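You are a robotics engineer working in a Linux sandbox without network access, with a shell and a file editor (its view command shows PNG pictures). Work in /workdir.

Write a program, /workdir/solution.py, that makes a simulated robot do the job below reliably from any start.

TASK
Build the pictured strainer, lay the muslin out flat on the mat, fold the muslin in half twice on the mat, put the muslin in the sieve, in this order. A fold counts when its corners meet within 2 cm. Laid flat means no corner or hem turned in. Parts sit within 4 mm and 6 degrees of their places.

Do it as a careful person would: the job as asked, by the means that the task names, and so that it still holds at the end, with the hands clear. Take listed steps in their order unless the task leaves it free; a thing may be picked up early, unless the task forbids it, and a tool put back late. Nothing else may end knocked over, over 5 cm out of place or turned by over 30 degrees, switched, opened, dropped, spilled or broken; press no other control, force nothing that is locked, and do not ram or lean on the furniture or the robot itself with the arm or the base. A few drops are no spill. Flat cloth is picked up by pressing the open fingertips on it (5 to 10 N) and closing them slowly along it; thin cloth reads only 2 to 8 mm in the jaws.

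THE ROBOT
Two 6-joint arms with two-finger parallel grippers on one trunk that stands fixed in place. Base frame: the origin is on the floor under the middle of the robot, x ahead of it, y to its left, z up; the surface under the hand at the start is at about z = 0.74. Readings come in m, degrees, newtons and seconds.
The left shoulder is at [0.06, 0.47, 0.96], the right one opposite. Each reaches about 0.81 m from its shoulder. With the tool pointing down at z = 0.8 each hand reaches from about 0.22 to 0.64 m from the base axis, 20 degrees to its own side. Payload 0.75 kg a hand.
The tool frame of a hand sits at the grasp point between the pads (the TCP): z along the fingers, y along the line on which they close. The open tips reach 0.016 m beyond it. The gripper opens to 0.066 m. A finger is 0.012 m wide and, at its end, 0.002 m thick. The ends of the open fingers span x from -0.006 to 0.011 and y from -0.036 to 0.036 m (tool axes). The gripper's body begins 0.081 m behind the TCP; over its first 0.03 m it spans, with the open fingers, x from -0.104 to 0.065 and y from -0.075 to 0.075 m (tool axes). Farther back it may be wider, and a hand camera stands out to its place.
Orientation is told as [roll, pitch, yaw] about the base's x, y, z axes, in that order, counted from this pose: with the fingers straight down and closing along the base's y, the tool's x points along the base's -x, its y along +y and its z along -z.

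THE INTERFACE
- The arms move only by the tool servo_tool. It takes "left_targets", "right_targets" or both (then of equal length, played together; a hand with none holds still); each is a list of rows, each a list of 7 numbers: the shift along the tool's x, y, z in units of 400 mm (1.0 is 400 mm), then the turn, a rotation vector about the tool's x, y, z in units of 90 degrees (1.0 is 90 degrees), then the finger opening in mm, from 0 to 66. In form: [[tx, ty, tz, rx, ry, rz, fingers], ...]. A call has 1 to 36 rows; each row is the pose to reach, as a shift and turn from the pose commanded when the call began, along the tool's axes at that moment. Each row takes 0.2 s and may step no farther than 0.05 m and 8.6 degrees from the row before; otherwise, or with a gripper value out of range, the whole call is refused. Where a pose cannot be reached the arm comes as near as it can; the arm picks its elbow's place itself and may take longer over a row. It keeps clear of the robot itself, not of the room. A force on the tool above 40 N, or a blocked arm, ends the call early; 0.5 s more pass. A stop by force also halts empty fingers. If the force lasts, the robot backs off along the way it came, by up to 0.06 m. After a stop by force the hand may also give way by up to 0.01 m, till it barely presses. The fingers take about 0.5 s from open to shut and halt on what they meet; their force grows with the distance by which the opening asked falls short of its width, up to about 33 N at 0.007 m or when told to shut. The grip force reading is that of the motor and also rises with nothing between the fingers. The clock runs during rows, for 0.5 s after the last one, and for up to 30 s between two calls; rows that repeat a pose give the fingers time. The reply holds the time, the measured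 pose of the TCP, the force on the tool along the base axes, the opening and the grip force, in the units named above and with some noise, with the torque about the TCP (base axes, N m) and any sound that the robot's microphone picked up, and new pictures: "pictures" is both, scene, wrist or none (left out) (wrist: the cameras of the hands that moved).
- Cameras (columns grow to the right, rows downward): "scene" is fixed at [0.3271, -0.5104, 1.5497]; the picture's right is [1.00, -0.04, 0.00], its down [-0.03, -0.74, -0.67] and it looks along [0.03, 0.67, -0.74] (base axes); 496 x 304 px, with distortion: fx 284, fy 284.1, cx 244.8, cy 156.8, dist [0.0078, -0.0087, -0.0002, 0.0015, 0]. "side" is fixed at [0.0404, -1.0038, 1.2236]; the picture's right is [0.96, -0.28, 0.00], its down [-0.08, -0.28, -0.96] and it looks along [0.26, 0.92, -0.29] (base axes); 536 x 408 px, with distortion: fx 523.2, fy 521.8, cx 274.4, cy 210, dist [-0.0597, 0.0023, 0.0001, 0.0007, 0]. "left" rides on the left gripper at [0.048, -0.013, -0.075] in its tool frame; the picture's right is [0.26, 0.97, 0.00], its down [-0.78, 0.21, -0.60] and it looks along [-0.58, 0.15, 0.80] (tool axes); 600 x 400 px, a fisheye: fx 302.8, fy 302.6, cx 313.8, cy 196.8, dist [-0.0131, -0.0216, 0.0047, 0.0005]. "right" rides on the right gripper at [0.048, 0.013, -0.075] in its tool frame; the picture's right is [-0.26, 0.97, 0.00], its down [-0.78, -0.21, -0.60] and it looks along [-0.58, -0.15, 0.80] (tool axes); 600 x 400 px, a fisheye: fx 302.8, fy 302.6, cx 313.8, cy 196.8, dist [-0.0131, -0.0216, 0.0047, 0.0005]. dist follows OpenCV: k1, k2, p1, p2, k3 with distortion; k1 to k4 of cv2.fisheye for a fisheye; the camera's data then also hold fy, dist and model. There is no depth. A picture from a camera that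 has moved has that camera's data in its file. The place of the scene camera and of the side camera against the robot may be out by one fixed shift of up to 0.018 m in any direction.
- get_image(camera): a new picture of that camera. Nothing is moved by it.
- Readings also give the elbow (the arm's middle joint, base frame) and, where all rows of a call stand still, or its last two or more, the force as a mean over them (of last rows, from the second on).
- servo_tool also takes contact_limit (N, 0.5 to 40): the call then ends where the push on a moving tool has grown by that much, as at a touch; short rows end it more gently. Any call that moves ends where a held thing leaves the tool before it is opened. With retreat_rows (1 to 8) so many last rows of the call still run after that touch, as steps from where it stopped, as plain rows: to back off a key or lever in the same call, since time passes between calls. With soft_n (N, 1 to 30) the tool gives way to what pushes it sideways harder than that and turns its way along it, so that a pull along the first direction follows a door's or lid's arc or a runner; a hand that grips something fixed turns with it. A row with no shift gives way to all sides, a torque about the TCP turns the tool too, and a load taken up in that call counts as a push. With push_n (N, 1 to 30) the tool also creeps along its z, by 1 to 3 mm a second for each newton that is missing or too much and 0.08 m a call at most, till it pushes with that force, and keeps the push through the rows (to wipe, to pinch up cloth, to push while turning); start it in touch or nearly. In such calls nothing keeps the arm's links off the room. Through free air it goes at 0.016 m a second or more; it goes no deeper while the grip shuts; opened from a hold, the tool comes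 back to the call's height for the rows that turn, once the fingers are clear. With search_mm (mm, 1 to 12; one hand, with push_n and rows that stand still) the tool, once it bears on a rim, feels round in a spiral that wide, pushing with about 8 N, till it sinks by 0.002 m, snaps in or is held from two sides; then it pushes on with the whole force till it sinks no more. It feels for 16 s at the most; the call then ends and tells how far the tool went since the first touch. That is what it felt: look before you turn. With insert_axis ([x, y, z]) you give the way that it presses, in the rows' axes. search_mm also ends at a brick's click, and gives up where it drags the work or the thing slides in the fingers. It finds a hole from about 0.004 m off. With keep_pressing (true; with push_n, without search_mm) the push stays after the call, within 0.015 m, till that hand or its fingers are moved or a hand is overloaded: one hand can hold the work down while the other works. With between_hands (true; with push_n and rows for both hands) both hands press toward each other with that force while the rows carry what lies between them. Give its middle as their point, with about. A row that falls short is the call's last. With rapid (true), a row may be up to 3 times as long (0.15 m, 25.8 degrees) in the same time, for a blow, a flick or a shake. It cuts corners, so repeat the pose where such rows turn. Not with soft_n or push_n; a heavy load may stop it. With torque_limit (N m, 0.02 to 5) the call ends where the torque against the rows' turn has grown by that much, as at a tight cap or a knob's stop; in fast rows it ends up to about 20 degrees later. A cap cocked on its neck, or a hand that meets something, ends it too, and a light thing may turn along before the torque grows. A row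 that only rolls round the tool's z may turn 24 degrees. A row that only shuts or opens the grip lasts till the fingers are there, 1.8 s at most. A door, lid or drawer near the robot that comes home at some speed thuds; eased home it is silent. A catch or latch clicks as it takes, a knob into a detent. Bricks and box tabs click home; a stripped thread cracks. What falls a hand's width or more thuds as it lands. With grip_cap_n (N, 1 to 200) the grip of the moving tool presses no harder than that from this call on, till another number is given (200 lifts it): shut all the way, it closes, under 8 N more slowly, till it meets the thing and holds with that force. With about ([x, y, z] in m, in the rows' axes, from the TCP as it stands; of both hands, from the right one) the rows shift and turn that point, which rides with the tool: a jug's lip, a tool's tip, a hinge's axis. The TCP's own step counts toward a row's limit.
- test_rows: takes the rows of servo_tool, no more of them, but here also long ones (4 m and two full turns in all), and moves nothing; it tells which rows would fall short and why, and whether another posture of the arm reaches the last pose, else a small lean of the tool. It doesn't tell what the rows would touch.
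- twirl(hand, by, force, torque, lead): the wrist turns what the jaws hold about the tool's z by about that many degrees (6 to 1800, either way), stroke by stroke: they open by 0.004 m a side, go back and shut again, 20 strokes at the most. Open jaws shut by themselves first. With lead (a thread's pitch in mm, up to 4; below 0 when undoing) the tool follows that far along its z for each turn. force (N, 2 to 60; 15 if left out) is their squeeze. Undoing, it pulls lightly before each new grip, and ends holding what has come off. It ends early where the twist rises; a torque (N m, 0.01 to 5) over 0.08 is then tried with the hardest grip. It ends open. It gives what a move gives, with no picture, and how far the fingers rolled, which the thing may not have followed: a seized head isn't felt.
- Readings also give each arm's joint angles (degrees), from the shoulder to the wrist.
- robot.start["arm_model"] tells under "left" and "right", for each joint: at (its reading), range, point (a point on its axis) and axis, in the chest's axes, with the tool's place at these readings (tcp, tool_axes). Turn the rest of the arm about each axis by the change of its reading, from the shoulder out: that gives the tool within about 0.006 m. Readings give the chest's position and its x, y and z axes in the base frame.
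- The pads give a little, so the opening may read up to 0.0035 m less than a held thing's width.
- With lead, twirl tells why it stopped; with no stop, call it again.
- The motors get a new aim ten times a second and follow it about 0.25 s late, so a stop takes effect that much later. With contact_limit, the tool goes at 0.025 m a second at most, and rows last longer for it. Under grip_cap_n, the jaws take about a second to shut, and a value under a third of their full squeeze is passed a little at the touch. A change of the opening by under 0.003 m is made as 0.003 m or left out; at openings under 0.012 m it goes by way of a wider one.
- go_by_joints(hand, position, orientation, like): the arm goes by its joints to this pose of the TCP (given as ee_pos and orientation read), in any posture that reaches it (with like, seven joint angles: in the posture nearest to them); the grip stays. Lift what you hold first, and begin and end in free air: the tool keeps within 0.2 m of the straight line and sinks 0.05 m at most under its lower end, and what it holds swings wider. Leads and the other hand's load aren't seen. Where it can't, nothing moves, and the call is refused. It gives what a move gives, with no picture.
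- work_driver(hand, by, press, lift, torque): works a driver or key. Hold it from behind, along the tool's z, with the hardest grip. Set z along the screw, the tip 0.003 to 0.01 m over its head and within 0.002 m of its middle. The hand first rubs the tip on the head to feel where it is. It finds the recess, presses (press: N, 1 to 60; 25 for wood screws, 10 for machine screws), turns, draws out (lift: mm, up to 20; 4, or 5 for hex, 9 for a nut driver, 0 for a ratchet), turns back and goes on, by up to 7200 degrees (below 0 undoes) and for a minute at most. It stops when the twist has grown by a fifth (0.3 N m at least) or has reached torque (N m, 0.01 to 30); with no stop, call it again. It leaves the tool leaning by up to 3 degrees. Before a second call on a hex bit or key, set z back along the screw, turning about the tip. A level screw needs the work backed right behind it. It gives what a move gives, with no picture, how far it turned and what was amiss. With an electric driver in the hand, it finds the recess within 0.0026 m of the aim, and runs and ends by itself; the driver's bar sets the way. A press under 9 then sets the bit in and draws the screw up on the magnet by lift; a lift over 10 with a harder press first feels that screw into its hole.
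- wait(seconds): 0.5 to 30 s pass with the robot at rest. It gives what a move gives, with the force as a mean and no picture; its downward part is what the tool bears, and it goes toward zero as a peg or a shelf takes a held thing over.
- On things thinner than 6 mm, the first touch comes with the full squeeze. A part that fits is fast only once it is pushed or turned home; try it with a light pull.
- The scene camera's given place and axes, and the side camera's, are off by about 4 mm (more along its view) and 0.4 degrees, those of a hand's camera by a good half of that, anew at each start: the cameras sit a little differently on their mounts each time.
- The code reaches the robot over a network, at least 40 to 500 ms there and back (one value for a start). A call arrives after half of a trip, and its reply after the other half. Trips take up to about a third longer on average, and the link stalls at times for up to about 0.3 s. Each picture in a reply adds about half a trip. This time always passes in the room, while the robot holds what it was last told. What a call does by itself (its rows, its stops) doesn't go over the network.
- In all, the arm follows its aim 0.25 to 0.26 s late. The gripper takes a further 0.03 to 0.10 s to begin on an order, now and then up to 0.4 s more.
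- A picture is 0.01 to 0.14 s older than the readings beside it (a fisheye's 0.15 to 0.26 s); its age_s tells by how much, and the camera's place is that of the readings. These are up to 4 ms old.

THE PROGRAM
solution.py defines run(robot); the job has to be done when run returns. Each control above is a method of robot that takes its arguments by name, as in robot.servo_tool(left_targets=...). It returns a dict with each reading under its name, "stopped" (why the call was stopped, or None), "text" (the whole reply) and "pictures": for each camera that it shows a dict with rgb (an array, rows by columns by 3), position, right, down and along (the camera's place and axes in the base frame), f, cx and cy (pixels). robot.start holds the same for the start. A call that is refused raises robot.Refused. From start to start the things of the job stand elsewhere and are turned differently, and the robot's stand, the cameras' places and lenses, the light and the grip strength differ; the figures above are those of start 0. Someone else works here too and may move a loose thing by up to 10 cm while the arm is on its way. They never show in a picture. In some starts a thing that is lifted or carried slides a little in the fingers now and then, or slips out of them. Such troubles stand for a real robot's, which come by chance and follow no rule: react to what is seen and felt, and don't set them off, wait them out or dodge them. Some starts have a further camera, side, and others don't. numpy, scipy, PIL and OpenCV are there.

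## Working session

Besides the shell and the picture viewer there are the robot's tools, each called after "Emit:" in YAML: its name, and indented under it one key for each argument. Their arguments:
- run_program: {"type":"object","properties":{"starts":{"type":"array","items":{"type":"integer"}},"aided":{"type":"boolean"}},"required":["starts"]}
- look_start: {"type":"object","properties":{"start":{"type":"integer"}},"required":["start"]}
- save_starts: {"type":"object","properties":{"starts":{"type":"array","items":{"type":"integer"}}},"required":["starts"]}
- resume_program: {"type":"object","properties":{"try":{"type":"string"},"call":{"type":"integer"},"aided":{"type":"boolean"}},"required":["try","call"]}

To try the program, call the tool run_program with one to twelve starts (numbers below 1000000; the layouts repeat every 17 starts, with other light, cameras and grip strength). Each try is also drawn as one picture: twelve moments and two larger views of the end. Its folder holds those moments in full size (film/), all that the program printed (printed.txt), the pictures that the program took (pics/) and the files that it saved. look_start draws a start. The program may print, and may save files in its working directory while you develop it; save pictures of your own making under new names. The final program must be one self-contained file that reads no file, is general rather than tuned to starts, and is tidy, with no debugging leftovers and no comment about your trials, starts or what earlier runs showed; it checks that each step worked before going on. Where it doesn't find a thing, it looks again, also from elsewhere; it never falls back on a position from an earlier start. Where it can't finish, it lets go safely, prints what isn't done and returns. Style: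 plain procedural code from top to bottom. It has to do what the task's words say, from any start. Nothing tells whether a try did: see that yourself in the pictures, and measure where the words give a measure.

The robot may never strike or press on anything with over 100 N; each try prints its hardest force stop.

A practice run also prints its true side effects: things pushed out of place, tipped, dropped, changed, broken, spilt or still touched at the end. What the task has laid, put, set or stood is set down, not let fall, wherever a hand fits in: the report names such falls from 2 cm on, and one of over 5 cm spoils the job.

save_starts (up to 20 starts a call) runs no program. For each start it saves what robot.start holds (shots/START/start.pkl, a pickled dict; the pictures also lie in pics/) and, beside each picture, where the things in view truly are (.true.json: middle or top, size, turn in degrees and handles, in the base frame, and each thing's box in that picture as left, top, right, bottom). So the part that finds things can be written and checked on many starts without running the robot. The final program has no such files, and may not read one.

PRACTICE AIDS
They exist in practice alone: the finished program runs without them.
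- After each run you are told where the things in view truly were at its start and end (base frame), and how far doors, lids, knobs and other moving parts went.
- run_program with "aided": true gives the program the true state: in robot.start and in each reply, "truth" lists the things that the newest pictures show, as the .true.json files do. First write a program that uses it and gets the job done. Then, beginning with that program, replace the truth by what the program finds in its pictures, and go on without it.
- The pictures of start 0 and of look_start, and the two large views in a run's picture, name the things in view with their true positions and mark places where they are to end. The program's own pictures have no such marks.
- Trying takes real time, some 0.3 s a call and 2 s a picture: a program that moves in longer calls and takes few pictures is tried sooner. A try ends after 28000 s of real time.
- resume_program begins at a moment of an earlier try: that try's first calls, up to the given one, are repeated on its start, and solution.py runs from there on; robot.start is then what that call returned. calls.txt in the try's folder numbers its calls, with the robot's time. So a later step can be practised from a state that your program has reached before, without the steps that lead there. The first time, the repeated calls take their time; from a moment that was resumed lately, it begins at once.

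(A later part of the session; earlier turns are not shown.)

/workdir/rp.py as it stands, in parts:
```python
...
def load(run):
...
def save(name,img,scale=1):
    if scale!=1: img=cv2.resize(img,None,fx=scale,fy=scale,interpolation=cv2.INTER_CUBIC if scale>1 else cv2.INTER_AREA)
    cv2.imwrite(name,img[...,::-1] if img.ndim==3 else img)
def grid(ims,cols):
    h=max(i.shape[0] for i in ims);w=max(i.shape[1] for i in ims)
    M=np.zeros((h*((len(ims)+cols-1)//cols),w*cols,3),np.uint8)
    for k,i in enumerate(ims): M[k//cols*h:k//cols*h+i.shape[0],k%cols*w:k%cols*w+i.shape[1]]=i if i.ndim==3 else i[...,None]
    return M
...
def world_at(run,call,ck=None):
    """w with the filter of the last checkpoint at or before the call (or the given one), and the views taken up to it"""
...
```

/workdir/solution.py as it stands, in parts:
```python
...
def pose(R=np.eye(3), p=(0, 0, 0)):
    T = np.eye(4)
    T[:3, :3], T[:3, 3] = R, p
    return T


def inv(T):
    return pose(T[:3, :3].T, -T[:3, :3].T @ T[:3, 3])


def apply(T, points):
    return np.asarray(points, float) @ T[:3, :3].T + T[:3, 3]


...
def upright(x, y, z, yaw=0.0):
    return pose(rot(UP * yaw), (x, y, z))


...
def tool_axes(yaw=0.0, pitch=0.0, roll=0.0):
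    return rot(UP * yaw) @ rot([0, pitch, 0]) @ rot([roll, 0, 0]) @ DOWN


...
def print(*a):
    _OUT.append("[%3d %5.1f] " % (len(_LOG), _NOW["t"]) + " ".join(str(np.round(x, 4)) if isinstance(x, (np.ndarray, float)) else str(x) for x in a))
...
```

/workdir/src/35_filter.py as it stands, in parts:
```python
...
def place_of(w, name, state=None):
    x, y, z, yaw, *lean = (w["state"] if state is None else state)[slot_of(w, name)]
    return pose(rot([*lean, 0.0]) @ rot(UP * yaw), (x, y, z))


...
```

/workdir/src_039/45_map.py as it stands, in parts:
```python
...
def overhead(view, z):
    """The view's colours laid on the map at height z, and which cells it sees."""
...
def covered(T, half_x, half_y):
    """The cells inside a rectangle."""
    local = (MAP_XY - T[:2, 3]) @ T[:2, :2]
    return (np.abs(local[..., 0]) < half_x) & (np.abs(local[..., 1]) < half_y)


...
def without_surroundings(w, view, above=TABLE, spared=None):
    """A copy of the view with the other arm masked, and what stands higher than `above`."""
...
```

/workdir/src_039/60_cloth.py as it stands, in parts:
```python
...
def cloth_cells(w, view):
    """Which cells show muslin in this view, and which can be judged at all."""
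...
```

```bash
cd /workdir; cat g4.py; cat > h2.py <<'E'
import sys,re,glob,pickle,numpy as np
sys.path.insert(0,'.')
import solution as S
for run in sys.argv[1:]:
  for d in sorted(glob.glob('runs/%s_start*'%run)):
    try: st,L=pickle.load(open(d+'/log.pkl','rb'))
    except Exception: continue
    mats=[]; m=[t for t in st['truth'] if t['name']=='mat'][0]
    for n,k,r in L:
        t=[t for t in r.get('truth',[]) if t['name']=='mat' and 'centre' in t]
        if t: m=t[0]
        mats.append(m)
    lines=open(d+'/log.txt').read().split('\n')
    for i,l in enumerate(lines):
        m=re.search(r"\[ *(\d+) .*pressed (\w+) \((.*?)\) (.*)",l)
        if not m: continue
        c=int(m[1])-1; h=m[2]; sty=[float(x) for x in re.findall(r"-?\d+\.\d+(?:e-\d+)?",m[3].replace('np.float64',''))]
        if sty[0]>0: continue
        r=L[c][2]; r2=L[c+1][2]
        ro,pi,ya=np.radians(r[h+'_orientation']); T=S.pose(S.tool_axes(ya,pi,ro),r[h+'_ee_pos'])
        o=sty[1]-sty[0]; f=[S.apply(T,S.TIP+[0,s*o/2,0]) for s in(-1,1)]
        mv=np.array(r2[h+'_ee_pos'])-r[h+'_ee_pos']
        if (f[1]-f[0])@mv<0: f=f[::-1]
        M=S.upright(*mats[c]['centre'][:2],0,np.radians(mats[c]['yaw']))
        ins=[150-1e3*np.abs(S.apply(S.inv(M),p)[:2]).max() for p in f]
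        moved=1e3*(np.array(mats[min(c+3,len(L)-1)]['centre'])-mats[c]['centre'])
        op=L[c+2][2][h+'_opening']
        if np.abs(moved).max()>3 or (ins[0]<12 and ins[1]>-10): print(d[5:],c,h[0],np.round(np.array(sty)*1e3),'outer/inner inside',np.round(ins),'mat moved',moved[:2].round(),'held',op>.0008)
E
python3 h2.py 039 040
```

```text
"""when did the mat move"""
import sys,glob,pickle,numpy as np,re
for d in sorted(glob.glob(f'runs/{sys.argv[1]}_start*')):
    s,L=pickle.load(open(d+'/log.pkl','rb'));T=open(d+'/log.txt').read().split('\n');last=None
    for i,(n,k,r) in enumerate(L):
        m=[t for t in r.get('truth',[]) if t['name']=='mat' and 'centre' in t and t['centre'][2]<.743]
        if not m: continue
        c=np.array(m[0]['centre'][:2])
        if last is not None and np.linalg.norm(c-last)>.0045:
            ctx=[l.split('] ',1)[1][:70] for l in T if re.match(r'\[ *(%d|%d) '%(i+1,i),l) and 'cloth' not in l]
            print(d[-2:],i+1,((c-last)*1e3).round(),'|'.join(ctx)[:190])
        last=c
039_start17 49 l [-7. 21. 21.] outer/inner inside [ 1. 28.] mat moved [0. 0.] held True
039_start17 62 l [-7. 21. 21.] outer/inner inside [ 9. 37.] mat moved [-2. -1.] held True
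039_start17 62 r [-7. 21. 21.] outer/inner inside [ 8. 20.] mat moved [-2. -1.] held False
039_start17 67 r [-9. 35. 35.] outer/inner inside [ 8. 26.] mat moved [-3.  1.] held True
039_start18 37 r [-7. 21. 21.] outer/inner inside [10. 11.] mat moved [-1.  0.] held True
039_start19 25 r [-7. 21. 21.] outer/inner inside [-15.  11.] mat moved [0. 0.] held True
039_start19 40 l [-7. 21. 21.] outer/inner inside [ 9. 28.] mat moved [0. 0.] held True
039_start19 67 l [-7. 21. 21.] outer/inner inside [-2. 26.] mat moved [0. 0.] held True
039_start20 24 r [-7. 21. 21.] outer/inner inside [-4. 24.] mat moved [0. 0.] held True
039_start20 121 r [-1. 55. 27.] outer/inner inside [-39.   6.] mat moved [0. 0.] held False
039_start21 23 r [-7. 21. 21.] outer/inner inside [-31.  -3.] mat moved [0. 0.] held True
039_start21 53 l [-7. 21. 21.] outer/inner inside [-16.  -2.] mat moved [0. 0.] held True
039_start21 53 r [-7. 21. 21.] outer/inner inside [ 7. 34.] mat moved [0. 0.] held False
039_start21 58 r [-9. 35. 35.] outer/inner inside [ 4. 42.] mat moved [-1.  1.] held True
039_start21 73 r [-7. 21. 21.] outer/inner inside [-6. 19.] mat moved [0. 0.] held True
039_start21 129 l [-8. 24. 24.] outer/inner inside [ 7. 39.] mat moved [0. 1.] held True
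039_start22 26 r [-7. 21. 21.] outer/inner inside [-8. -4.] mat moved [0. 0.] held True
039_start22 62 l [-7. 21. 21.] outer/inner inside [-20.   3.] mat moved [0. 0.] held False
039_start22 70 l [-9. 35. 35.] outer/inner inside [-22.  14.] mat moved [0. 0.] held True
039_start22 89 l [-7. 21. 21.] outer/inner inside [ 8. 34.] mat moved [-1.  0.] held True
039_start22 103 r [-7. 21. 21.] outer/inner inside [-24.   1.] mat moved [0. 0.] held True
039_start22 133 l [-7. 21. 21.] outer/inner inside [-12.  13.] mat moved [0. 0.] held True
039_start22 147 l [-7. 21. 21.] outer/inner inside [ 2. 30.] mat moved [0. 0.] held True
039_start23 24 r [-7. 21. 21.] outer/inner inside [11. 32.] mat moved [0. 0.] held True
039_start23 43 l [-7. 21. 21.] outer/inner inside [-2. 24.] mat moved [0. 0.] held True
039_start23 43 r [-7. 21. 21.] outer/inner inside [-2. 24.] mat moved [0. 0.] held True
039_start24 24 r [-7. 21. 21.] outer/inner inside [-4. 23.] mat moved [0. 0.] held True
039_start24 57 l [-7. 21. 21.] outer/inner inside [-1. 17.] mat moved [0. 0.] held True
039_start24 57 r [-7. 21. 21.] outer/inner inside [10. 23.] mat moved [0. 0.] held True
039_start24 90 l [-9. 35. 35.] outer/inner inside [-34.  -1.] mat moved [0. 0.] held True
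039_start24 136 l [-7. 21. 21.] outer/inner inside [-20. -10.] mat moved [0. 0.] held True
039_start25 25 r [-7. 21. 21.] outer/inner inside [11. 36.] mat moved [0. 0.] held True
039_start25 120 l [-7. 21. 21.] outer/inner inside [-9. 12.] mat moved [0. 0.] held True
039_start25 120 r [-7. 21. 21.] outer/inner inside [-0.  9.] mat moved [0. 0.] held False
039_start25 125 r [-9. 35. 35.] outer/inner inside [ 0. 15.] mat moved [0. 0.] held True
039_start25 153 r [-7. 21. 21.] outer/inner inside [-6. -3.] mat moved [0. 0.] held False
039_start25 158 r [-9. 35. 35.] outer/inner inside [-6.  0.] mat moved [0. 0.] held True
039_start26 24 r [-7. 21. 21.] outer/inner inside [-14.   7.] mat moved [0. 0.] held True
039_start26 52 r [-7. 21. 21.] outer/inner inside [-9. 18.] mat moved [0. 0.] held True
039_start26 84 r [-7. 21. 21.] outer/inner inside [-15.  11.] mat moved [0. 0.] held True
039_start26 113 r [-7. 21. 21.] outer/inner inside [10. 36.] mat moved [1. 0.] held True
039_start26 176 l [-8. 36. 36.] outer/inner inside [27. 64.] mat moved [  6. -10.] held True
039_start27 40 r [-7. 21. 21.] outer/inner inside [-9. 19.] mat moved [0. 0.] held True
039_start27 54 r [-7. 21. 21.] outer/inner inside [-0. 21.] mat moved [0. 0.] held True
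039_start27 87 l [-7. 21. 21.] outer/inner inside [-11.  15.] mat moved [0. 0.] held True
039_start27 122 l [-7. 21. 21.] outer/inner inside [ 4. 28.] mat moved [0. 0.] held True
039_start27 127 r [-9. 35. 35.] outer/inner inside [62. 95.] mat moved [-1.  4.] held True
039_start27 159 r [-7. 21. 21.] outer/inner inside [11. 39.] mat moved [-1.  0.] held True
039_start27 203 l [-8. 36. 36.] outer/inner inside [30. 47.] mat moved [ 12. -22.] held True
039_start28 23 r [-7. 21. 21.] outer/inner inside [-11.  17.] mat moved [0. 0.] held True
039_start28 55 l [-7. 21. 21.] outer/inner inside [ 8. 27.] mat moved [0. 0.] held False
039_start28 60 l [-9. 35. 35.] outer/inner inside [ 7. 38.] mat moved [-1.  0.] held True
039_start28 73 l [-7. 21. 21.] outer/inner inside [ 2. 17.] mat moved [0. 0.] held False
039_start28 78 l [-9. 35. 35.] outer/inner inside [-1. 24.] mat moved [ 0. -1.] held True
039_start28 92 r [-7. 21. 21.] outer/inner inside [ 2. 29.] mat moved [0. 0.] held True
039_start28 110 r [-9. 35. 35.] outer/inner inside [11. 30.] mat moved [-1.  0.] held True
039_start28 142 l [-8. 36. 36.] outer/inner inside [32. 67.] mat moved [ 3. -8.] held True
040_start34 59 l [-7. 21. 21.  2.] outer/inner inside [-5.  9.] mat moved [-2. -2.] held False
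040_start34 64 l [-9. 35. 35.  2.] outer/inner inside [-10.  12.] mat moved [-3. -2.] held False
040_start34 74 l [-7. 21. 21.  2.] outer/inner inside [ 1. 12.] mat moved [0. 0.] held True
040_start35 120 l [-7. 21. 21.  2.] outer/inner inside [10. 27.] mat moved [0. 0.] held False
040_start35 125 l [-9. 35. 35.  2.] outer/inner inside [10. 36.] mat moved [-4. -4.] held False
040_start36 26 r [-7. 21. 21.  2.] outer/inner inside [-13.  13.] mat moved [0. 0.] held True
040_start36 81 l [-7. 21. 21.  2.] outer/inner inside [-6. 21.] mat moved [0. 0.] held True
040_start36 97 r [-7. 21. 21.  2.] outer/inner inside [-0. 26.] mat moved [-1.  0.] held True
040_start37 25 r [-7. 21. 21.  2.] outer/inner inside [-9. 19.] mat moved [0. 0.] held True
040_start37 66 r [-7. 21. 21.  2.] outer/inner inside [-21.   0.] mat moved [0. 0.] held True
040_start37 83 r [-9. 35. 35.  2.] outer/inner inside [18. 42.] mat moved [20. 23.] held False
040_start39 44 r [-7. 21. 21.  2.] outer/inner inside [-36.  -9.] mat moved [0. 0.] held True
040_start40 29 l [-9. 35. 35.  2.] outer/inner inside [ 61. 105.] mat moved [ 1. -7.] held False
040_start40 39 r [-7. 21. 21.  2.] outer/inner inside [-15.  13.] mat moved [0. 0.] held False
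040_start40 44 r [-9. 35. 35.  2.] outer/inner inside [-16.  28.] mat moved [0. 0.] held True
040_start40 65 l [-9. 35. 35.  2.] outer/inner inside [22. 59.] mat moved [ 9. -5.] held True
040_start40 79 r [-7. 21. 21.  2.] outer/inner inside [-3. 24.] mat moved [0. 0.] held True
040_start40 168 l [-8. 36. 36.  5.] outer/inner inside [ 5. 48.] mat moved [0. 0.] held True
040_start42 74 r [-9. 35. 35.  2.] outer/inner inside [10. 48.] mat moved [-2.  0.] held True
040_start43 24 r [-7. 21. 21.  2.] outer/inner inside [-12.  13.] mat moved [0. 0.] held True
040_start43 73 r [-7. 21. 21.  2.] outer/inner inside [ 5. 16.] mat moved [0. 0.] held False
040_start43 78 r [-9. 35. 35.  2.] outer/inner inside [ 1. 24.] mat moved [-2.  2.] held False
040_start43 94 r [-7. 21. 21.  2.] outer/inner inside [-4. 22.] mat moved [0. 0.] held True
040_start43 181 l [-8. 36. 36.  5.] outer/inner inside [ 2. 46.] mat moved [0. 0.] held True
040_start46 24 r [-7. 21. 21.  2.] outer/inner inside [ 7. 31.] mat moved [0. 0.] held True
040_start46 58 r [-7. 21. 21.  2.] outer/inner inside [-35.  -7.] mat moved [0. 0.] held True
040_start46 100 l [-7. 21. 21.  2.] outer/inner inside [-0. 26.] mat moved [0. 0.] held False
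040_start46 105 l [-9. 35. 35.  2.] outer/inner inside [-2. 40.] mat moved [2. 0.] held False
040_start46 125 l [-7. 21. 21.  2.] outer/inner inside [-17.  11.] mat moved [0. 0.] held False
040_start46 125 r [-7. 21. 21.  2.] outer/inner inside [11. -2.] mat moved [0. 0.] held False
040_start46 130 l [-9. 35. 35.  2.] outer/inner inside [-17.  25.] mat moved [2. 0.] held False
040_start46 130 r [-9. 35. 35.  2.] outer/inner inside [-2. 18.] mat moved [2. 0.] held True
040_start46 151 l [-7. 21. 21.  2.] outer/inner inside [-5. 23.] mat moved [ 1. -2.] held True
040_start47 24 r [-7. 21. 21.  2.] outer/inner inside [-6. 16.] mat moved [ 0. -1.] held True
040_start47 136 l [-9. 35. 35.  2.] outer/inner inside [35. 18.] mat moved [-3. -2.] held False
040_start48 24 r [-7. 21. 21.  2.] outer/inner inside [ 5. 31.] mat moved [0. 0.] held True
040_start48 77 l [-9. 35. 35.  2.] outer/inner inside [27. 65.] mat moved [ 17. -14.] held False
040_start48 87 r [-7. 21. 21.  2.] outer/inner inside [ 6. 34.] mat moved [0. 0.] held False
040_start48 96 r [-9. 35. 35.  2.] outer/inner inside [ 3. 46.] mat moved [-2.  3.] held True
040_start48 109 l [-7. 21. 21.  2.] outer/inner inside [ 7. 34.] mat moved [0. 0.] held True
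040_start48 114 r [-9. 35. 35.  2.] outer/inner inside [26. 51.] mat moved [ 8. -2.] held False
040_start48 134 l [-7. 21. 21.  2.] outer/inner inside [ 1. 13.] mat moved [0. 0.] held True
040_start48 134 r [-7. 21. 21.  2.] outer/inner inside [-9. 19.] mat moved [0. 0.] held True
040_start48 153 l [-7. 21. 21.  2.] outer/inner inside [12. 30.] mat moved [0. 0.] held False
040_start48 153 r [-7. 21. 21.  2.] outer/inner inside [-13.   1.] mat moved [0. 0.] held True
040_start48 158 l [-9. 35. 35.  2.] outer/inner inside [ 8. 35.] mat moved [-1. -1.] held True
040_start50 26 r [-7. 21. 21.  2.] outer/inner inside [-10.  16.] mat moved [0. 0.] held True
040_start50 41 r [-7. 21. 21.  2.] outer/inner inside [-11.  17.] mat moved [0. 0.] held True
040_start50 92 r [-7. 21. 21.  2.] outer/inner inside [ 7. 34.] mat moved [0. 0.] held True
040_start50 134 r [-7. 21. 21.  2.] outer/inner inside [-8. 20.] mat moved [0. 0.] held True
040_start50 168 r [-7. 21. 21.  2.] outer/inner inside [ 4. 30.] mat moved [0. 0.] held True
040_start50 255 l [-8. 50. 50.  6.] outer/inner inside [ 1. 59.] mat moved [0. 0.] held True
```

```bash
cd /workdir; cat g1.py g2.py; python3 g2.py 2>&1 | tail -75
```

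```text
"""near-flat looks: per corner measured gaps against the truth"""
import sys
from rp import *
out=[]
for d in sorted(glob.glob('runs/03[6-9]_start*')+glob.glob('runs/04*_start*')):
    cks=sorted(glob.glob(d+'/ck_*.pkl'))
    if not cks: continue
    txt=open(d+'/log.txt').read()
    import re
    near={int(m.group(1)) for m in re.finditer(r'\[ *(\d+) +[\d.]+\] seen (0\.9[5-9]|1\.)',txt)}
    if not near: continue
    try: s,L=load(d)
    except Exception as e: print(d,e);continue
    for f in cks:
        c=int(f[-7:-4])
        if c not in near: continue
        w=pickle.load(open(f,'rb'));V=[];j=c-1
        while j>=0 and L[j][2].get('pictures') and len(V)<6:
            r=L[j][2];take_readings(w,r);V=[make_view(w,h,r['pictures'][h]) for h in HANDS if h in r['pictures']]+V;j-=1
        try: cloth=find_cloth(w,V)
        except Exception as e: print(d,c,repr(e));continue
        t=[t for t in L[c-1][2]['truth'] if t['name']=='muslin']
        if cloth is None or not t: continue
        votes=[cloth_cells(w,v) for v in V]
        out.append(dict(run=d[5:],c=c,cloth=cloth,true=np.array(t[0]['own_corners']),open=t[0]['lies_open'],top=t[0].get('top_z'),votes=[(np.packbits(a),np.packbits(b)) for a,b in votes],eyes=[camera_pose(w,v)[:3,3] for v in V],mat=place_of(w,'mat')))
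pickle.dump(out,open('/tmp/nearflat.pkl','wb'));print(len(out))
from rp import *
D=pickle.load(open('/tmp/nearflat.pkl','rb'))
sh=MAP_XY.shape[:2]
rows=[]
for d in D:
    c=d['cloth'];Q,miss=four_sides(c);ideal,gaps=corner_gaps(c);T=d['true']
    M=[(np.unpackbits(a)[:sh[0]*sh[1]].reshape(sh)>0)&(np.unpackbits(b)[:sh[0]*sh[1]].reshape(sh)>0) for a,b in d['votes']]
    U=tidy(np.any(M,0),1,1)>0;P=MAP_XY[U]
    s=''
    sides=side_lengths(Q)
    for k in range(4):
        i=np.argmin(np.linalg.norm(T[:,:2]-Q[k],axis=1));inw=unit(Q.mean(0)-Q[k])
        g=max(-depth_in(c,Q[k]),0);near=P[np.linalg.norm(P-Q[k],axis=1)<.04];gu=np.linalg.norm(near-Q[k],axis=1).min() if len(near) else .04
        e=(T[i,:2]-Q[k])@inw;z=T[i,2]-.744
        s+=' | %2.0f %2.0f %2.0f e%3.0f z%2.0f'%(gaps[k]*1e3,g*1e3,gu*1e3,e*1e3,z*1e3)
    L=np.linalg.norm(T[:,:2]-np.roll(T[:,:2],1,0),axis=1)
    rows.append((d['open'],'%-12s %3d sh%3.0f op%3.0f min%3.0f tmin%3.0f miss%3.0f'%(d['run'].replace('_start',':'),d['c'],c['share']*100,d['open']*100,sides.min()*1e3,L.min()*1e3,miss*1e3)+s+' '+str(int(has_folds(c,0)))))
for r in sorted(rows,key=lambda r:-r[0]): print(r[1])
039:23        35 sh104 op100 min242 tmin225 miss 11 |  1  3  1 e  1 z12 |  0  2  2 e  3 z 1 | 12 14 14 e 28 z13 |  0  0  0 e -2 z 5 0
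040:34        99 sh105 op100 min244 tmin238 miss  6 |  0  2  1 e  3 z12 |  0  0  0 e -2 z 4 |  3  8  8 e  8 z 1 |  4  7  7 e  7 z 1 1
040:47        40 sh105 op100 min240 tmin235 miss  6 |  0  1  1 e -1 z 1 |  3  8  8 e 18 z 0 |  0  0  0 e  0 z 4 |  2  4  3 e  3 z 1 1
039:17        60 sh105 op 99 min244 tmin239 miss  3 |  0  0  1 e  0 z 6 |  2  4  1 e  1 z10 |  0  2  2 e  4 z 3 |  0  4  4 e  5 z 1 1
039:18        35 sh104 op 99 min244 tmin233 miss  5 |  0  1  0 e -3 z 5 |  4  5  1 e  3 z11 |  1  4  3 e  4 z 1 |  6  7  7 e 19 z15 1
039:21        84 sh106 op 99 min242 tmin237 miss  4 |  4  5  4 e  3 z 1 |  0  6  6 e 14 z 1 |  0  0  0 e  4 z 7 |  0  1  1 e  1 z 7 1
039:22       101 sh106 op 99 min244 tmin234 miss  4 |  0  1  1 e -2 z 4 |  1  4  1 e  2 z10 |  0  3  3 e  5 z 3 |  2  4  3 e 10 z-3 1
039:24       107 sh104 op 99 min239 tmin232 miss 10 |  3  9  9 e 15 z-3 |  2  4  3 e  3 z 3 |  6  6  5 e  4 z 1 |  3  6  1 e  4 z11 1
039:28       103 sh105 op 99 min243 tmin235 miss  5 |  0  1  1 e -0 z 6 |  6  7  5 e 10 z 1 |  1  7  5 e  8 z 1 |  3  5  5 e  9 z 1 1
040:39        56 sh105 op 99 min243 tmin235 miss  6 |  1  4  3 e  2 z 1 |  7  8  4 e 13 z 1 |  0  1  0 e  6 z 6 |  0  0  1 e -0 z 1 1
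040:40        95 sh105 op 99 min244 tmin233 miss  4 |  0  1  1 e -1 z 2 |  0  5  5 e  4 z 1 |  4  6  6 e 14 z 1 |  0  0  0 e -0 z 5 1
040:43       111 sh105 op 99 min242 tmin239 miss  5 |  0  0  1 e  1 z 9 |  1  7  6 e  9 z 3 |  3  3  3 e  6 z 2 |  0  3  0 e -1 z 9 1
040:46       164 sh105 op 99 min245 tmin233 miss  6 |  1  4  4 e  4 z 4 |  0  4  1 e  3 z 8 |  3  4  4 e  4 z 1 |  2  5  5 e  8 z 1 1
039:19        85 sh104 op 98 min241 tmin236 miss  5 |  6  5  4 e  2 z 1 |  1  4  4 e  8 z 1 |  0  1  0 e  0 z 1 |  0  5  1 e  5 z13 1
039:22       145 sh104 op 98 min240 tmin234 miss  6 |  3  6  6 e 11 z 1 |  0  4  2 e  3 z 4 |  3  3  2 e  3 z 1 |  0  0  0 e  3 z 6 1
039:23        41 sh103 op 98 min242 tmin226 miss  9 |  2  7  2 e  5 z13 |  3  1  1 e -0 z 1 |  6 13 13 e 30 z13 |  3  1  0 e -2 z 5 1
039:24       148 sh102 op 98 min239 tmin215 miss  8 |  0  1  1 e -0 z 9 | 12 12  8 e 15 z 0 |  1  1  1 e 11 z13 |  7  6  6 e 11 z-3 0
039:26       124 sh104 op 98 min236 tmin230 miss  8 |  0  0  1 e  0 z 4 |  6 11 11 e 16 z 1 |  0  5  5 e  6 z 1 | 10 11  5 e  8 z15 0
039:27        79 sh104 op 98 min239 tmin221 miss 10 |  1  2  2 e  2 z 7 |  0  2  2 e  6 z 1 |  0  0  1 e  3 z 5 | 12 12 11 e 25 z 1 0
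040:36       115 sh104 op 98 min243 tmin228 miss  9 |  0  2  2 e  3 z 9 | 10 13 13 e 19 z 8 |  0  3  1 e  7 z 6 |  6  9  6 e 13 z 1 0
040:36       165 sh104 op 98 min242 tmin230 miss  6 |  7  8  8 e 13 z 1 |  0  0  1 e  5 z 8 |  5  4  3 e 14 z12 |  1  4  0 e  3 z11 1
040:43       105 sh104 op 98 min240 tmin231 miss 13 |  0  0  1 e  0 z 9 |  1  8  7 e 10 z 3 | 13 14 13 e 13 z 4 |  0  0  1 e -3 z 8 0
040:46       113 sh104 op 98 min239 tmin234 miss  7 |  9  8  6 e  7 z 2 |  7  7  5 e  4 z 9 |  6  9  9 e  9 z 1 |  0  0  0 e  6 z 7 0
039:19        79 sh103 op 97 min240 tmin225 miss 10 |  5  8  7 e  7 z 1 |  1  4  4 e 14 z 1 |  0  0  1 e -0 z 1 | 16 14 12 e 14 z18 0
039:24        69 sh103 op 97 min240 tmin196 miss 23 |  0  5  3 e  5 z 8 | 34 30 26 e 51 z 4 |  3  9  8 e  8 z-3 |  2  4  3 e  5 z 1 0
039:24        83 sh103 op 97 min238 tmin222 miss 12 |  5 11  6 e 14 z 1 |  8  3  0 e -1 z 9 |  7 16 16 e 26 z 0 |  5  6  5 e  4 z-3 0
039:24       134 sh103 op 97 min239 tmin225 miss 10 |  0  1  0 e -2 z 1 | 14 12  7 e 15 z10 |  6  8  8 e 14 z-3 |  0  0  1 e 12 z14 0
039:26        96 sh102 op 97 min241 tmin218 miss 12 |  9 11 11 e 21 z 0 |  6  9  9 e  7 z 1 | 16 17 17 e 26 z15 |  3  4  1 e  3 z 7 0
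039:26       111 sh101 op 97 min240 tmin214 miss 12 | 16 17 17 e 36 z 3 |  6  8  8 e  4 z-3 | 18 17 15 e 23 z14 |  2  3  3 e  4 z 7 0
039:26       130 sh103 op 97 min242 tmin229 miss  5 |  4  2  1 e  3 z 6 |  3  8  7 e 17 z 1 |  6  4  4 e  2 z 1 |  0  1  1 e  1 z11 1
039:27        85 sh103 op 97 min241 tmin209 miss 17 |  3  4  3 e  5 z 7 |  0  0  1 e  4 z 3 |  0  0  1 e  2 z 8 | 18 21 21 e 45 z 1 0
040:35        97 sh102 op 97 min240 tmin227 miss  6 |  1  7  3 e  5 z10 |  8  7  2 e  3 z 6 |  3  7  6 e  6 z 1 | 10  6  6 e 17 z14 0
040:36       109 sh103 op 97 min242 tmin225 miss  9 |  0  1  2 e  3 z10 | 12 13 13 e 21 z 8 |  1  2  1 e  6 z 6 |  7 10  6 e 13 z 1 0
040:36       129 sh102 op 97 min238 tmin227 miss 14 |  0  2  0 e  2 z 8 | 11 13 12 e 20 z 9 |  0  0  1 e  0 z10 |  6  6  4 e  7 z 1 0
040:36       135 sh103 op 97 min241 tmin227 miss 12 |  0  1  1 e  2 z 8 | 15 16 16 e 21 z 7 |  2  1  1 e  0 z 2 |  9 10  7 e 13 z 1 0
040:36       159 sh104 op 97 min243 tmin227 miss 10 |  9 10 10 e 14 z 1 |  0  0  0 e  3 z 8 | 12 14 13 e 25 z15 |  0  3  1 e  2 z11 0
040:42        85 sh103 op 97 min235 tmin216 miss  6 |  5  6  6 e 10 z 1 |  9  4  0 e  9 z 1 |  1  9  8 e 18 z 7 |  2  3  2 e  2 z 1 0
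040:42        96 sh103 op 97 min235 tmin213 miss  7 |  7  8  8 e 13 z 1 |  7  2  0 e  9 z 1 |  2  9  9 e 16 z 7 |  2  4  3 e  3 z 1 0
040:46       138 sh103 op 97 min237 tmin221 miss  9 | 10  8  6 e  6 z 7 |  7  7  4 e  5 z10 |  6  9  9 e 10 z 1 |  0 10 10 e 21 z 1 0
039:28        89 sh103 op 96 min237 tmin187 miss 14 |  0  3  3 e  0 z 5 |  3  6  3 e  5 z 1 | 21 18 17 e 48 z 1 |  2  4  4 e 11 z 1 0
040:35       102 sh101 op 96 min238 tmin231 miss  7 |  3  8  2 e  6 z10 | 11  7  1 e  2 z 5 |  3  9  8 e  7 z 1 |  5  0  0 e  6 z11 0
040:43        71 sh102 op 96 min232 tmin215 miss 20 |  2  0  1 e -4 z 6 |  1 12 11 e 17 z 4 | 25 21 21 e 26 z 1 |  2  3  0 e -1 z 8 0
040:43        86 sh102 op 96 min234 tmin213 miss 22 |  6  6  3 e  6 z14 |  3 10  9 e 13 z 5 | 25 22 22 e 29 z 1 |  1  3  0 e  0 z 7 0
040:43        91 sh102 op 96 min238 tmin224 miss 12 |  4  4  2 e  2 z10 |  2  9  8 e 12 z 5 | 19 15 15 e 13 z 1 |  1  6  2 e  2 z 7 0
040:46        88 sh103 op 96 min237 tmin222 miss 11 |  6  4  3 e  4 z 3 | 15 15  8 e 12 z14 |  8 11 10 e 25 z 1 |  0  0  1 e  7 z10 0
040:48       145 sh102 op 96 min230 tmin222 miss 10 |  4  9  8 e  8 z 1 | 12 11  7 e 11 z 1 |  0  0  1 e -4 z 2 |  3 10  9 e 29 z 1 0
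039:22        81 sh102 op 95 min228 tmin221 miss 12 |  3  0  1 e  1 z 1 |  5  4  2 e  1 z 4 |  0  0  1 e  2 z13 |  0  9  9 e 15 z 3 0
039:22        87 sh102 op 95 min226 tmin224 miss 16 |  3  0  0 e  1 z 1 |  4  2  0 e -1 z 3 |  0  0  1 e -0 z13 |  0  8  8 e 15 z 3 0
039:24       101 sh101 op 95 min229 tmin216 miss  6 | 15  4  2 e  8 z 1 |  4  3  2 e  6 z 6 |  5  4  4 e  7 z 1 |  1  7  2 e  4 z11 0
039:28        71 sh100 op 95 min226 tmin216 miss  6 | 17  8  6 e 12 z 1 |  8  4  4 e  2 z-1 |  2  3  2 e  4 z 2 |  0  4  3 e  1 z 4 0
040:42       109 sh103 op 95 min236 tmin234 miss 15 |  7  6  6 e  9 z 1 |  3  2  1 e  2 z 1 |  0  0  0 e  2 z12 |  0  0  1 e -4 z 2 1
040:46        98 sh102 op 95 min237 tmin225 miss  8 |  5  3  3 e  2 z 4 |  7  7  4 e  4 z 8 |  9 11 10 e 16 z 1 |  0  0  1 e  6 z10 0
040:46       123 sh102 op 95 min234 tmin226 miss  7 | 10  7  5 e  6 z 1 |  8 10  5 e  6 z 8 | 13 10  9 e  8 z 2 |  0  1  1 e  9 z 7 0
040:46       148 sh102 op 95 min236 tmin213 miss  7 |  9  6  5 e  6 z 1 |  6 10  6 e  7 z 9 | 15 10 10 e  8 z 3 |  0 10 11 e 24 z 1 0
040:48       151 sh101 op 95 min229 tmin222 miss 10 |  5 10  9 e  8 z 1 | 15 12  9 e 15 z 1 |  0  0  0 e -4 z 2 |  4  9  9 e 28 z 1 0
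040:50       166 sh101 op 95 min228 tmin192 miss 19 |  1 10  6 e  8 z 8 | 34 25 24 e 57 z10 |  6  9  8 e  5 z 1 |  2  2  0 e -0 z10 0
040:50       180 sh101 op 95 min230 tmin192 miss 19 |  2 11  7 e  8 z 8 | 35 25 25 e 56 z10 |  4  9  8 e  8 z 1 |  2  2  1 e  0 z11 0
039:17        47 sh 99 op 94 min220 tmin176 miss  8 |  0  7  6 e  6 z 1 |  9  5  4 e  2 z 3 |  7  1  1 e  3 z 5 | 22  9  8 e 46 z 4 0
039:25       135 sh 99 op 94 min232 tmin222 miss  8 |  7  7  7 e  7 z 1 | 12  1  1 e  2 z 1 |  5 11 11 e 24 z 1 |  0  0  1 e -2 z 7 0
040:48       169 sh101 op 94 min230 tmin207 miss  9 | 16 11 10 e 32 z 3 |  0  5  4 e  2 z 2 | 10  7  7 e 15 z 1 |  2  0  1 e  5 z 6 0
039:19        55 sh 99 op 93 min222 tmin201 miss  8 |  1 12 12 e 22 z 1 |  9  3  3 e  3 z 1 |  8  7  6 e  9 z 1 | 16  0  0 e 15 z 1 0
039:25       150 sh 99 op 93 min233 tmin226 miss  7 |  2  4  3 e  2 z 1 | 13  5  2 e  6 z 0 |  2  7  7 e 16 z-3 |  5  0  1 e -3 z 6 0
040:35       151 sh 97 op 93 min215 tmin217 miss 25 | 13  8  3 e -5 z 1 | 15  9  8 e  8 z 2 | 12  8  7 e  9 z 1 |  0  9  7 e  8 z12 0
039:21        51 sh 98 op 92 min230 tmin186 miss 11 |  8  6  4 e  4 z 2 | 21 15 14 e 37 z 1 |  5  5  4 e 12 z 1 | 13 14 10 e 12 z14 0
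039:24        55 sh 98 op 92 min207 tmin170 miss 20 | 40 17 17 e 67 z 2 | 10  2  1 e -1 z 1 | 25 26 26 e 54 z 2 |  0 16 15 e 17 z 1 0
040:35       118 sh 97 op 92 min209 tmin208 miss 16 | 14  0  1 e  1 z 4 | 15  7  7 e  8 z 3 |  1  2  2 e  3 z 1 |  7 15 11 e 13 z14 0
040:35       161 sh 97 op 92 min213 tmin215 miss 26 |  2  9  5 e  7 z12 | 15  5  2 e -5 z 1 | 18 11 11 e 11 z 1 |  9  6  6 e 10 z 1 0
040:46        69 sh 97 op 92 min234 tmin216 miss 20 | 11  7  6 e  7 z 4 | 26 25 21 e 22 z 1 | 10  9  9 e  7 z 1 | 18 16  7 e 19 z18 0
040:48       122 sh 98 op 91 min221 tmin207 miss 24 |  6 14 13 e 12 z 1 | 16 11  7 e 15 z 1 |  0  0  0 e  1 z28 | 13  4  3 e 17 z 1 0
040:48       132 sh 98 op 91 min223 tmin205 miss 21 |  6 13 12 e 12 z 1 | 17 10  5 e 14 z 1 |  0  0  0 e  1 z26 | 12  2  2 e 18 z 1 0
039:26        81 sh 95 op 90 min224 tmin175 miss 17 | 14  9  7 e  2 z 1 | 25 16 16 e 37 z 1 | 30 24 20 e 27 z 2 |  4  5  4 e  3 z 1 0
039:27       156 sh 97 op 90 min214 tmin187 miss 10 |  5  0  1 e  1 z10 |  2  0  1 e  1 z 7 |  6 13 13 e 16 z 1 | 24 10  9 e 28 z 1 0
040:43        53 sh 97 op 90 min233 tmin190 miss 21 | 16 17 16 e 29 z-3 | 26 20 20 e 34 z 1 |  6  2  1 e  0 z 2 |  2  0  1 e -5 z 6 0
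039:22        60 sh 96 op 89 min225 tmin219 miss 19 | 17  8  6 e  4 z-3 |  7  1  0 e -1 z 1 |  0  0  0 e -8 z 9 |  7  7  6 e 11 z10 0
039:25       117 sh 95 op 89 min202 tmin167 miss 17 | 35 17 17 e 37 z 1 | 13  0  1 e  8 z 0 |  3  6  6 e  6 z 1 |  5  9  9 e 18 z10 0
```

View /workdir/runs/040_start46/corners.png

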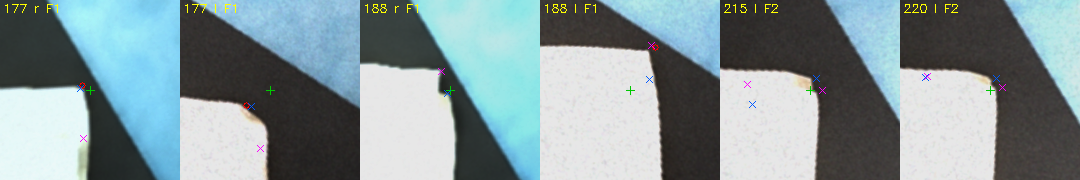

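```bash
cd /workdir; cat rp.py; cat src/45_map.py; grep -E "F1 |F0|lower|overhang|dragged [lr]|FOLD|fold plan" runs/040_start46/log.txt | cut -c1-170; python3 g3.py 040
```

```text
"""load the library and logged runs offline"""
import glob, pickle, os, sys
exec(''.join(open(f).read() for f in sorted(glob.glob('/workdir/src/[1-8]*.py'))))
np.set_printoptions(precision=4,suppress=True,linewidth=190)
def load(run):
    if not os.path.isdir(run): run=glob.glob(f'/workdir/runs/{run}*')[0]
    s,L=pickle.load(open(run+'/log.pkl','rb'))
    files={c:sorted(glob.glob(f'{run}/pics/*_{c}.png')) for c in('left','right','scene','side')}
    need={c:sum(c in r.get('pictures',{}) for r in [s]+[l[2] for l in L]) for c in files}
    files={c:f[len(f)-need[c]:] for c,f in files.items()}
    for r in [s]+[l[2] for l in L]:
        for c,p in r.get('pictures',{}).items():
            p['file']=files[c].pop(0);p['rgb']=cv2.imread(p['file'])[...,::-1].copy()
    return s,L
class Replay:
    class Refused(Exception): pass
    class End(BaseException): pass
    def __init__(s,run,upto=None): s.start,s.L=load(run);s.k=0;s.upto=upto or len(s.L)
    def __getattr__(s,name):
        def call(**k):
            if s.k>=s.upto: raise s.End('end')
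            n,kk,r=s.L[s.k]
            if n!=name: raise s.End(f'diverged at {s.k}: {name} vs {n}')
            s.k+=1
            if 'refused' in r: raise s.Refused(r['refused'])
            return r
        return call
def mmdeg(v): return np.r_[v[:3]*1e3,np.degrees(v[3:])].round(2)
def save(name,img,scale=1):
    if scale!=1: img=cv2.resize(img,None,fx=scale,fy=scale,interpolation=cv2.INTER_CUBIC if scale>1 else cv2.INTER_AREA)
    cv2.imwrite(name,img[...,::-1] if img.ndim==3 else img)
def grid(ims,cols):
    h=max(i.shape[0] for i in ims);w=max(i.shape[1] for i in ims)
    M=np.zeros((h*((len(ims)+cols-1)//cols),w*cols,3),np.uint8)
    for k,i in enumerate(ims): M[k//cols*h:k//cols*h+i.shape[0],k%cols*w:k%cols*w+i.shape[1]]=i if i.ndim==3 else i[...,None]
    return M
def draw(view,T,E,im=None,col=(255,0,0),sc=1):
    im=cv2.resize(view['rgb'],None,fx=sc,fy=sc,interpolation=cv2.INTER_CUBIC) if im is None else im
    for u in project(view,apply(T,E[:,:3])): cv2.circle(im,tuple(int(round((v+.5)*sc-.5)) for v in u),1 if sc>1.5 else 0,col,-1)
    return im
def label(im,t):
    im=im.copy();cv2.putText(im,str(t),(4,18),0,.6,(255,0,0),2);return im
def world_at(run,call,ck=None):
    """w with the filter of the last checkpoint at or before the call (or the given one), and the views taken up to it"""
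    s,L=load(run); cks=sorted(glob.glob(run+'/ck_*.pkl')); f=[c for c in cks if int(c[-7:-4])<=(call if ck is None else ck)][-1]
    w=pickle.load(open(f,'rb')); w['quiet']=True; views={}
    for k,(n,a,r) in enumerate(L[:call+1]):
        if 'refused' in r: continue
        if 'left_ee_pos' in r: take_readings(w,r)
        for h in HANDS:
            if h in r.get('pictures',{}): views[k,h]=make_view(w,h,r['pictures'][h]); views[k,h]['truth']=r.get('truth')
    return w,views,L


# ---------------------------------------------------------------- the table from above
# A map is an array over the table: its rows run along x and its columns along y.

CELL = 0.0015
MAP_START, MAP_END = np.array([0.18, -0.48]), np.array([0.78, 0.86])
MAP_XY = np.stack(np.meshgrid(*map(np.arange, MAP_START, MAP_END, [CELL, CELL]), indexing="ij"), -1)


def overhead(view, z):
    """The view's colours laid on the map at height z, and which cells it sees."""
    coarse = MAP_START + CELL * (np.stack(np.indices(-(-np.array(MAP_XY.shape[:2]) // 4)), -1) * 4 + 1.5)
    local = apply(inv(view["camera"]), np.dstack([coarse, np.full(coarse.shape[:2], z)]))
    uv = cv2.resize(project(view, local), None, fx=4, fy=4)[:MAP_XY.shape[0], :MAP_XY.shape[1]]
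    near = np.linalg.norm(MAP_XY - view["camera"][:2, 3], axis=2) < 2.0 * (view["camera"][2, 3] - z)
    return sample(view["smooth"], uv), (sample(view["free"], uv, cv2.INTER_NEAREST) > 0) & near


def covered(T, half_x, half_y):
    """The cells inside a rectangle."""
    local = (MAP_XY - T[:2, 3]) @ T[:2, :2]
    return (np.abs(local[..., 0]) < half_x) & (np.abs(local[..., 1]) < half_y)


def tidy(mask, opening=2, closing=2):
    mask = cv2.morphologyEx(mask.astype(np.uint8), cv2.MORPH_OPEN, disc(opening))
    return cv2.morphologyEx(mask, cv2.MORPH_CLOSE, disc(closing))


def patches(mask):
    """The outlines of a map's patches, counter-clockwise and in metres, largest first, each with its area."""
    found = []
    for contour in cv2.findContours(mask.astype(np.uint8), cv2.RETR_EXTERNAL, cv2.CHAIN_APPROX_NONE)[0]:
        points = MAP_START + CELL * contour[:, 0, ::-1]
        area = cv2.contourArea(points.astype(np.float32), True)
        found.append((abs(area), points if area > 0 else points[::-1]))
    return sorted(found, key=lambda patch: -patch[0])


def without_surroundings(w, view, above=TABLE, spared=None):
    """A copy of the view with the other arm masked, and what stands higher than `above`."""
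    view = dict(view, free=view["free"].copy(), camera=camera_pose(w, view))
    to_camera = inv(view["camera"])
    for *middle, radius in view["other arm"]:
        hide(view, apply(to_camera, middle + 1.4 * radius * np.vstack([np.eye(3), -np.eye(3)])))
    for name, (top, half_x, half_y) in w["blocks"].items():
        if name != spared and top[2, 3] > above:
            corners = [[x, y, z] for x in (-half_x, half_x) for y in (-half_y, half_y) for z in (0, above - top[2, 3])]
            hide(view, apply(to_camera @ top, corners))
    return view
[164 487.7] fold plan -0.7 (0.4, -0.4) [array([  5.,   1., 101.]), array([ 0., -0., 50.]), array([-6., -8., 50.]), array([  0.,  -0., 101.]), array([ 5., -2., 50.]), arra
[164 487.7] F0 upper z [4. 8.] lower z [1. 1.] hems 0.243 0.233
[170 507.6] F1 pinched    131-155  5 lz  1 |  127 155  8 lz  1 | lower [[0.522, 0.184], [0.564, -0.048]] 0.236
[176 529.5] F1 seen       -21   6  9 lz 11 |  -25  -0 11 lz  7 | lower [[0.455, 0.186], [0.311, 0.004]] 0.232
[177 535.2] lower 0.2309 [(array([0.3088, 0.0042, 0.744 ]), np.float64(1.7)), (array([0.4531, 0.1843, 0.744 ]), np.float64(2.9))]
[181 546.0] dragged right [-28.  23.  -0.] [ 1.6 -1.   0.1]
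[182 547.8] F1 dragged    -12  14 11 lz 10 |   11  -8 14 lz  7 | lower [[0.455, 0.186], [0.312, 0.004]] 0.231
[186 560.5] dragged left [-28.  23.  -0.] [-0.   0.   0.1]
[187 562.3] F1 dragged     17   0  5 lz  4 |   11  -2 11 lz  7 | lower [[0.455, 0.195], [0.311, 0.004]] 0.239
[188 565.6] overhang {'right': array([57.9,  7.7]), 'left': array([21.3, 12.8])}
[192 576.5] dragged right [ 52. -29.  -0.] [-4.   1.7  0.5]
[192 576.5] dragged left [  9. -22.  -0.] [ 2.1  3.  -0.3]
[193 578.5] F1 dragged     -2  -4  8 lz  8 |    8   6 14 lz 12 | lower [[0.454, 0.191], [0.35, -0.01]] 0.226
[193 578.5] FOLD1 True
[194 583.7] F1 seen        -2  -4  8 lz  8 |    8   6 14 lz 12 | lower [[0.454, 0.191], [0.35, -0.01]] 0.226
[194 583.7] FOLD1 False
[215 637.7] overhang {'left': array([-5.3, 58.6])}
[218 645.0] dragged left [10. 12.  0.] [ 0.4 -0.3  0.4]
[220 648.9] overhang {'left': array([58.9, 59.6])}
[225 662.4] dragged left [ 10. -83.   0.] [2.1 5.6 0.2]
[226 664.2] FOLD2 True
    print("FOLD2", fold_second(w, cloth)); cloth = search_cloth(w); print("FOLD2", has_folds(cloth, 2)); v += 5
34 raw U-L [ -4. -11.  14.] [-15. -13.  -6.] L true-est [-6.  2.  3.] [-2.  0. 18.]
34 r   36  -0 | U  35  11  -5 | L   7  -6 -15 | other U   9   4   0 | L   1   1  -1
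34 l   36  -0 | U  27  -5  -6 | L   0   0   0 | other U  -0  -6  -2 | L   0   0   0
34 r  -16   9 | U -15  -1   2 | L   0   0  -2 | other U  -4  -5   0 | L   0   0   0
34 l  -30   5 | U -28   8   7 | L   0   0   0 | other U   1   2   0 | L   0   0   1
36 raw U-L [-24.  14.   8.] [-31.  17.   1.] L true-est [-7.  2.  1.] [-1. -3.  1.]
36 r   36  -0 | U  34   6  -1 | L  -1  -1   0 | other U   4   7   2 | L   1   0   0
36 l   36  -0 | U  37  -6   1 | L   0   0   0 | other U   4  -5   0 | L   0   0   0
36 r  -14 -14 | U -15 -13   1 | L   0   0   0 | other U  -0 -11  -1 | L  -4  -6   0
36 l  -14 -17 | U -22 -17  11 | L  -0   1   0 | other U  -2   3   0 | L   0   0   0
39 raw U-L [-10.   5.  -7.] [-26.   5.   1.] L true-est [-10.   8.  20.] [-0.  3.  1.]
39 r   36  -0 | U  30   5  -1 | L   0   0   0 | other U  15   6  -2 | L   6   8 -10
39 l   36  -0 | U  38  -6 -10 | L  -1   2  -5 | other U   0   0   0 | L   0   0   0
39 r  -14  -4 | U  -7 -11   0 | L   0   0   0 | other U  -2  -7   0 | L   1  -1   2
39 l  -32 -13 | U -28  -4   5 | L  -2  -5   8 | other U   0   0   0 | L   0   0   0
40 raw U-L [  6. -13.   5.] [-24.  -6.  -8.] L true-est [-14.   6.   1.] [-0. -1.  9.]
40 l   36   0 | U  31 -10  -3 | L   0   0   0 | other U   0   0   0 | L   1  -1  -2
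40 r   36   0 | U  39   5   0 | L   1  -0  -5 | other U   1   6   0 | L   0   0   0
40 l  -30  10 | U -34  21   3 | L  -1   1   0 | other U  -3  11   0 | L   0   0   1
40 r  -23   6 | U -21  -0   1 | L  -1   0   3 | other U   1  -1   1 | L   0   0   0
42 raw U-L [8. 1. 1.] [-35. -11.   5.] L true-est [-12.  -1.   4.] [0. 3. 9.]
42 l   36   0 | U  31  -7  -4 | L   3   4   4 | other U  19   1   3 | L  -0  -1  -2
42 r   36   0 | U  35   6  -5 | L   1  -1  -4 | other U   3   6   0 | L   2   3  -1
42 l  -28  -0 | U -25   6   3 | L   2   3  -1 | other U -10   7   2 | L  -1   2   5
42 r  -18   8 | U  -8   1  -1 | L   1   1   1 | other U   0   0   0 | L   0   0   0
43 raw U-L [-30.   7.   0.] [-33.   3.   4.] L true-est [-2.  2. 14.] [-3. -4.  7.]
43 r   36  -0 | U  36   4   1 | L   1   0  -6 | other U  14   5  -1 | L   3   3  -5
43 l   36  -0 | U  34  -5  -5 | L   1   2  -7 | other U   0  -3   0 | L  -1  -1   0
43 r   16  -0 | U  20   2  -2 | L   0   0   0 | other U  -1   1   0 | L   0   0   0
43 l  -15 -11 | U -14   0   4 | L   0   0   1 | other U  -2   3   0 | L   0   0   0
43 r  -18  -7 | U -19  -9   3 | L   0   0   0 | other U   4  -5  -1 | L  -1  -1   3
46 raw U-L [-21.   6.  -2.] [-25.   0.   4.] L true-est [-0.  3. 11.] [-2.  1.  7.]
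46 r   36  -0 | U  35   9   3 | L  -1   1   0 | other U   9   8   2 | L   0   0  -1
46 l   36  -0 | U  35  -7  -6 | L   6   7  -6 | other U   1  -6  -3 | L   1  -1   0
46 r  -58  11 l  -21 -11 | U -21  -7   3 | L  -2  -4   4 | other U -42   6   3 | L -39  14   5
47 raw U-L [ 7. -1.  5.] [1. 3. 0.] L true-est [-7.  1.  2.] [-2. -4.  1.]
47 l   36   0 | U   6  -3  -1 | L   0   0   0 | other U   0   0   0 | L   0   0   0
47 r   36   0 | U  23  12   0 | L   0   0   0 | other U   6  10   0 | L   1  -1  -1
47 l  -11  -8 | U  -7   1   1 | L   0   0   0 | other U   0   0   0 | L   0   0   0
47 r  -29  -5 | U -22  -9   0 | L   0   0   0 | other U   2  -6  -1 | L   0   0   0
50 raw U-L [ 4. -7. 13.] [-10. -20.   8.] L true-est [-10.   6.   1.] [-1.  6.  1.]
50 r   36  -0 | U  30   0   1 | L   0   0  -1 | other U   9   0  -1 | L   0   0   0
50 l   36  -0 | U  36 -11  -4 | L   0   0   0 | other U   0  -6  -6 | L   0   0   0
50 r  -20  18 | U -25   4   6 | L   2  -1   0 | other U  -1  -0   1 | L   0   0   0
50 l  -44  10 | U -46  15   3 | L  -1   1   0 | other U  10   6   5 | L   0   0   1
```

```bash
cd /workdir; cat > h3.py <<'E'
from rp import *
ims=[]
for call,h in((187,'right'),(214,'left'),(219,'left')):
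    w,V,L=world_at('runs/040_start46',call); v=V[call,h]
    c,s=cloth_cells(w,v); col,seen=overhead(without_surroundings(w,v),.745)
    im=col.copy(); im[c&s]=(im[c&s]*[1,.3,.3]).astype(np.uint8); im[~s]//=3
    m=covered(place_of(w,'mat'),.15,.15)&~covered(place_of(w,'mat'),.1485,.1485); im[m]=(0,255,0)
    ims.append(im[:330,150:600][::-1,::-1]); 
save('v/m.png',grid(ims,3))
E
python3 h3.py
```

```text
(no output)
```

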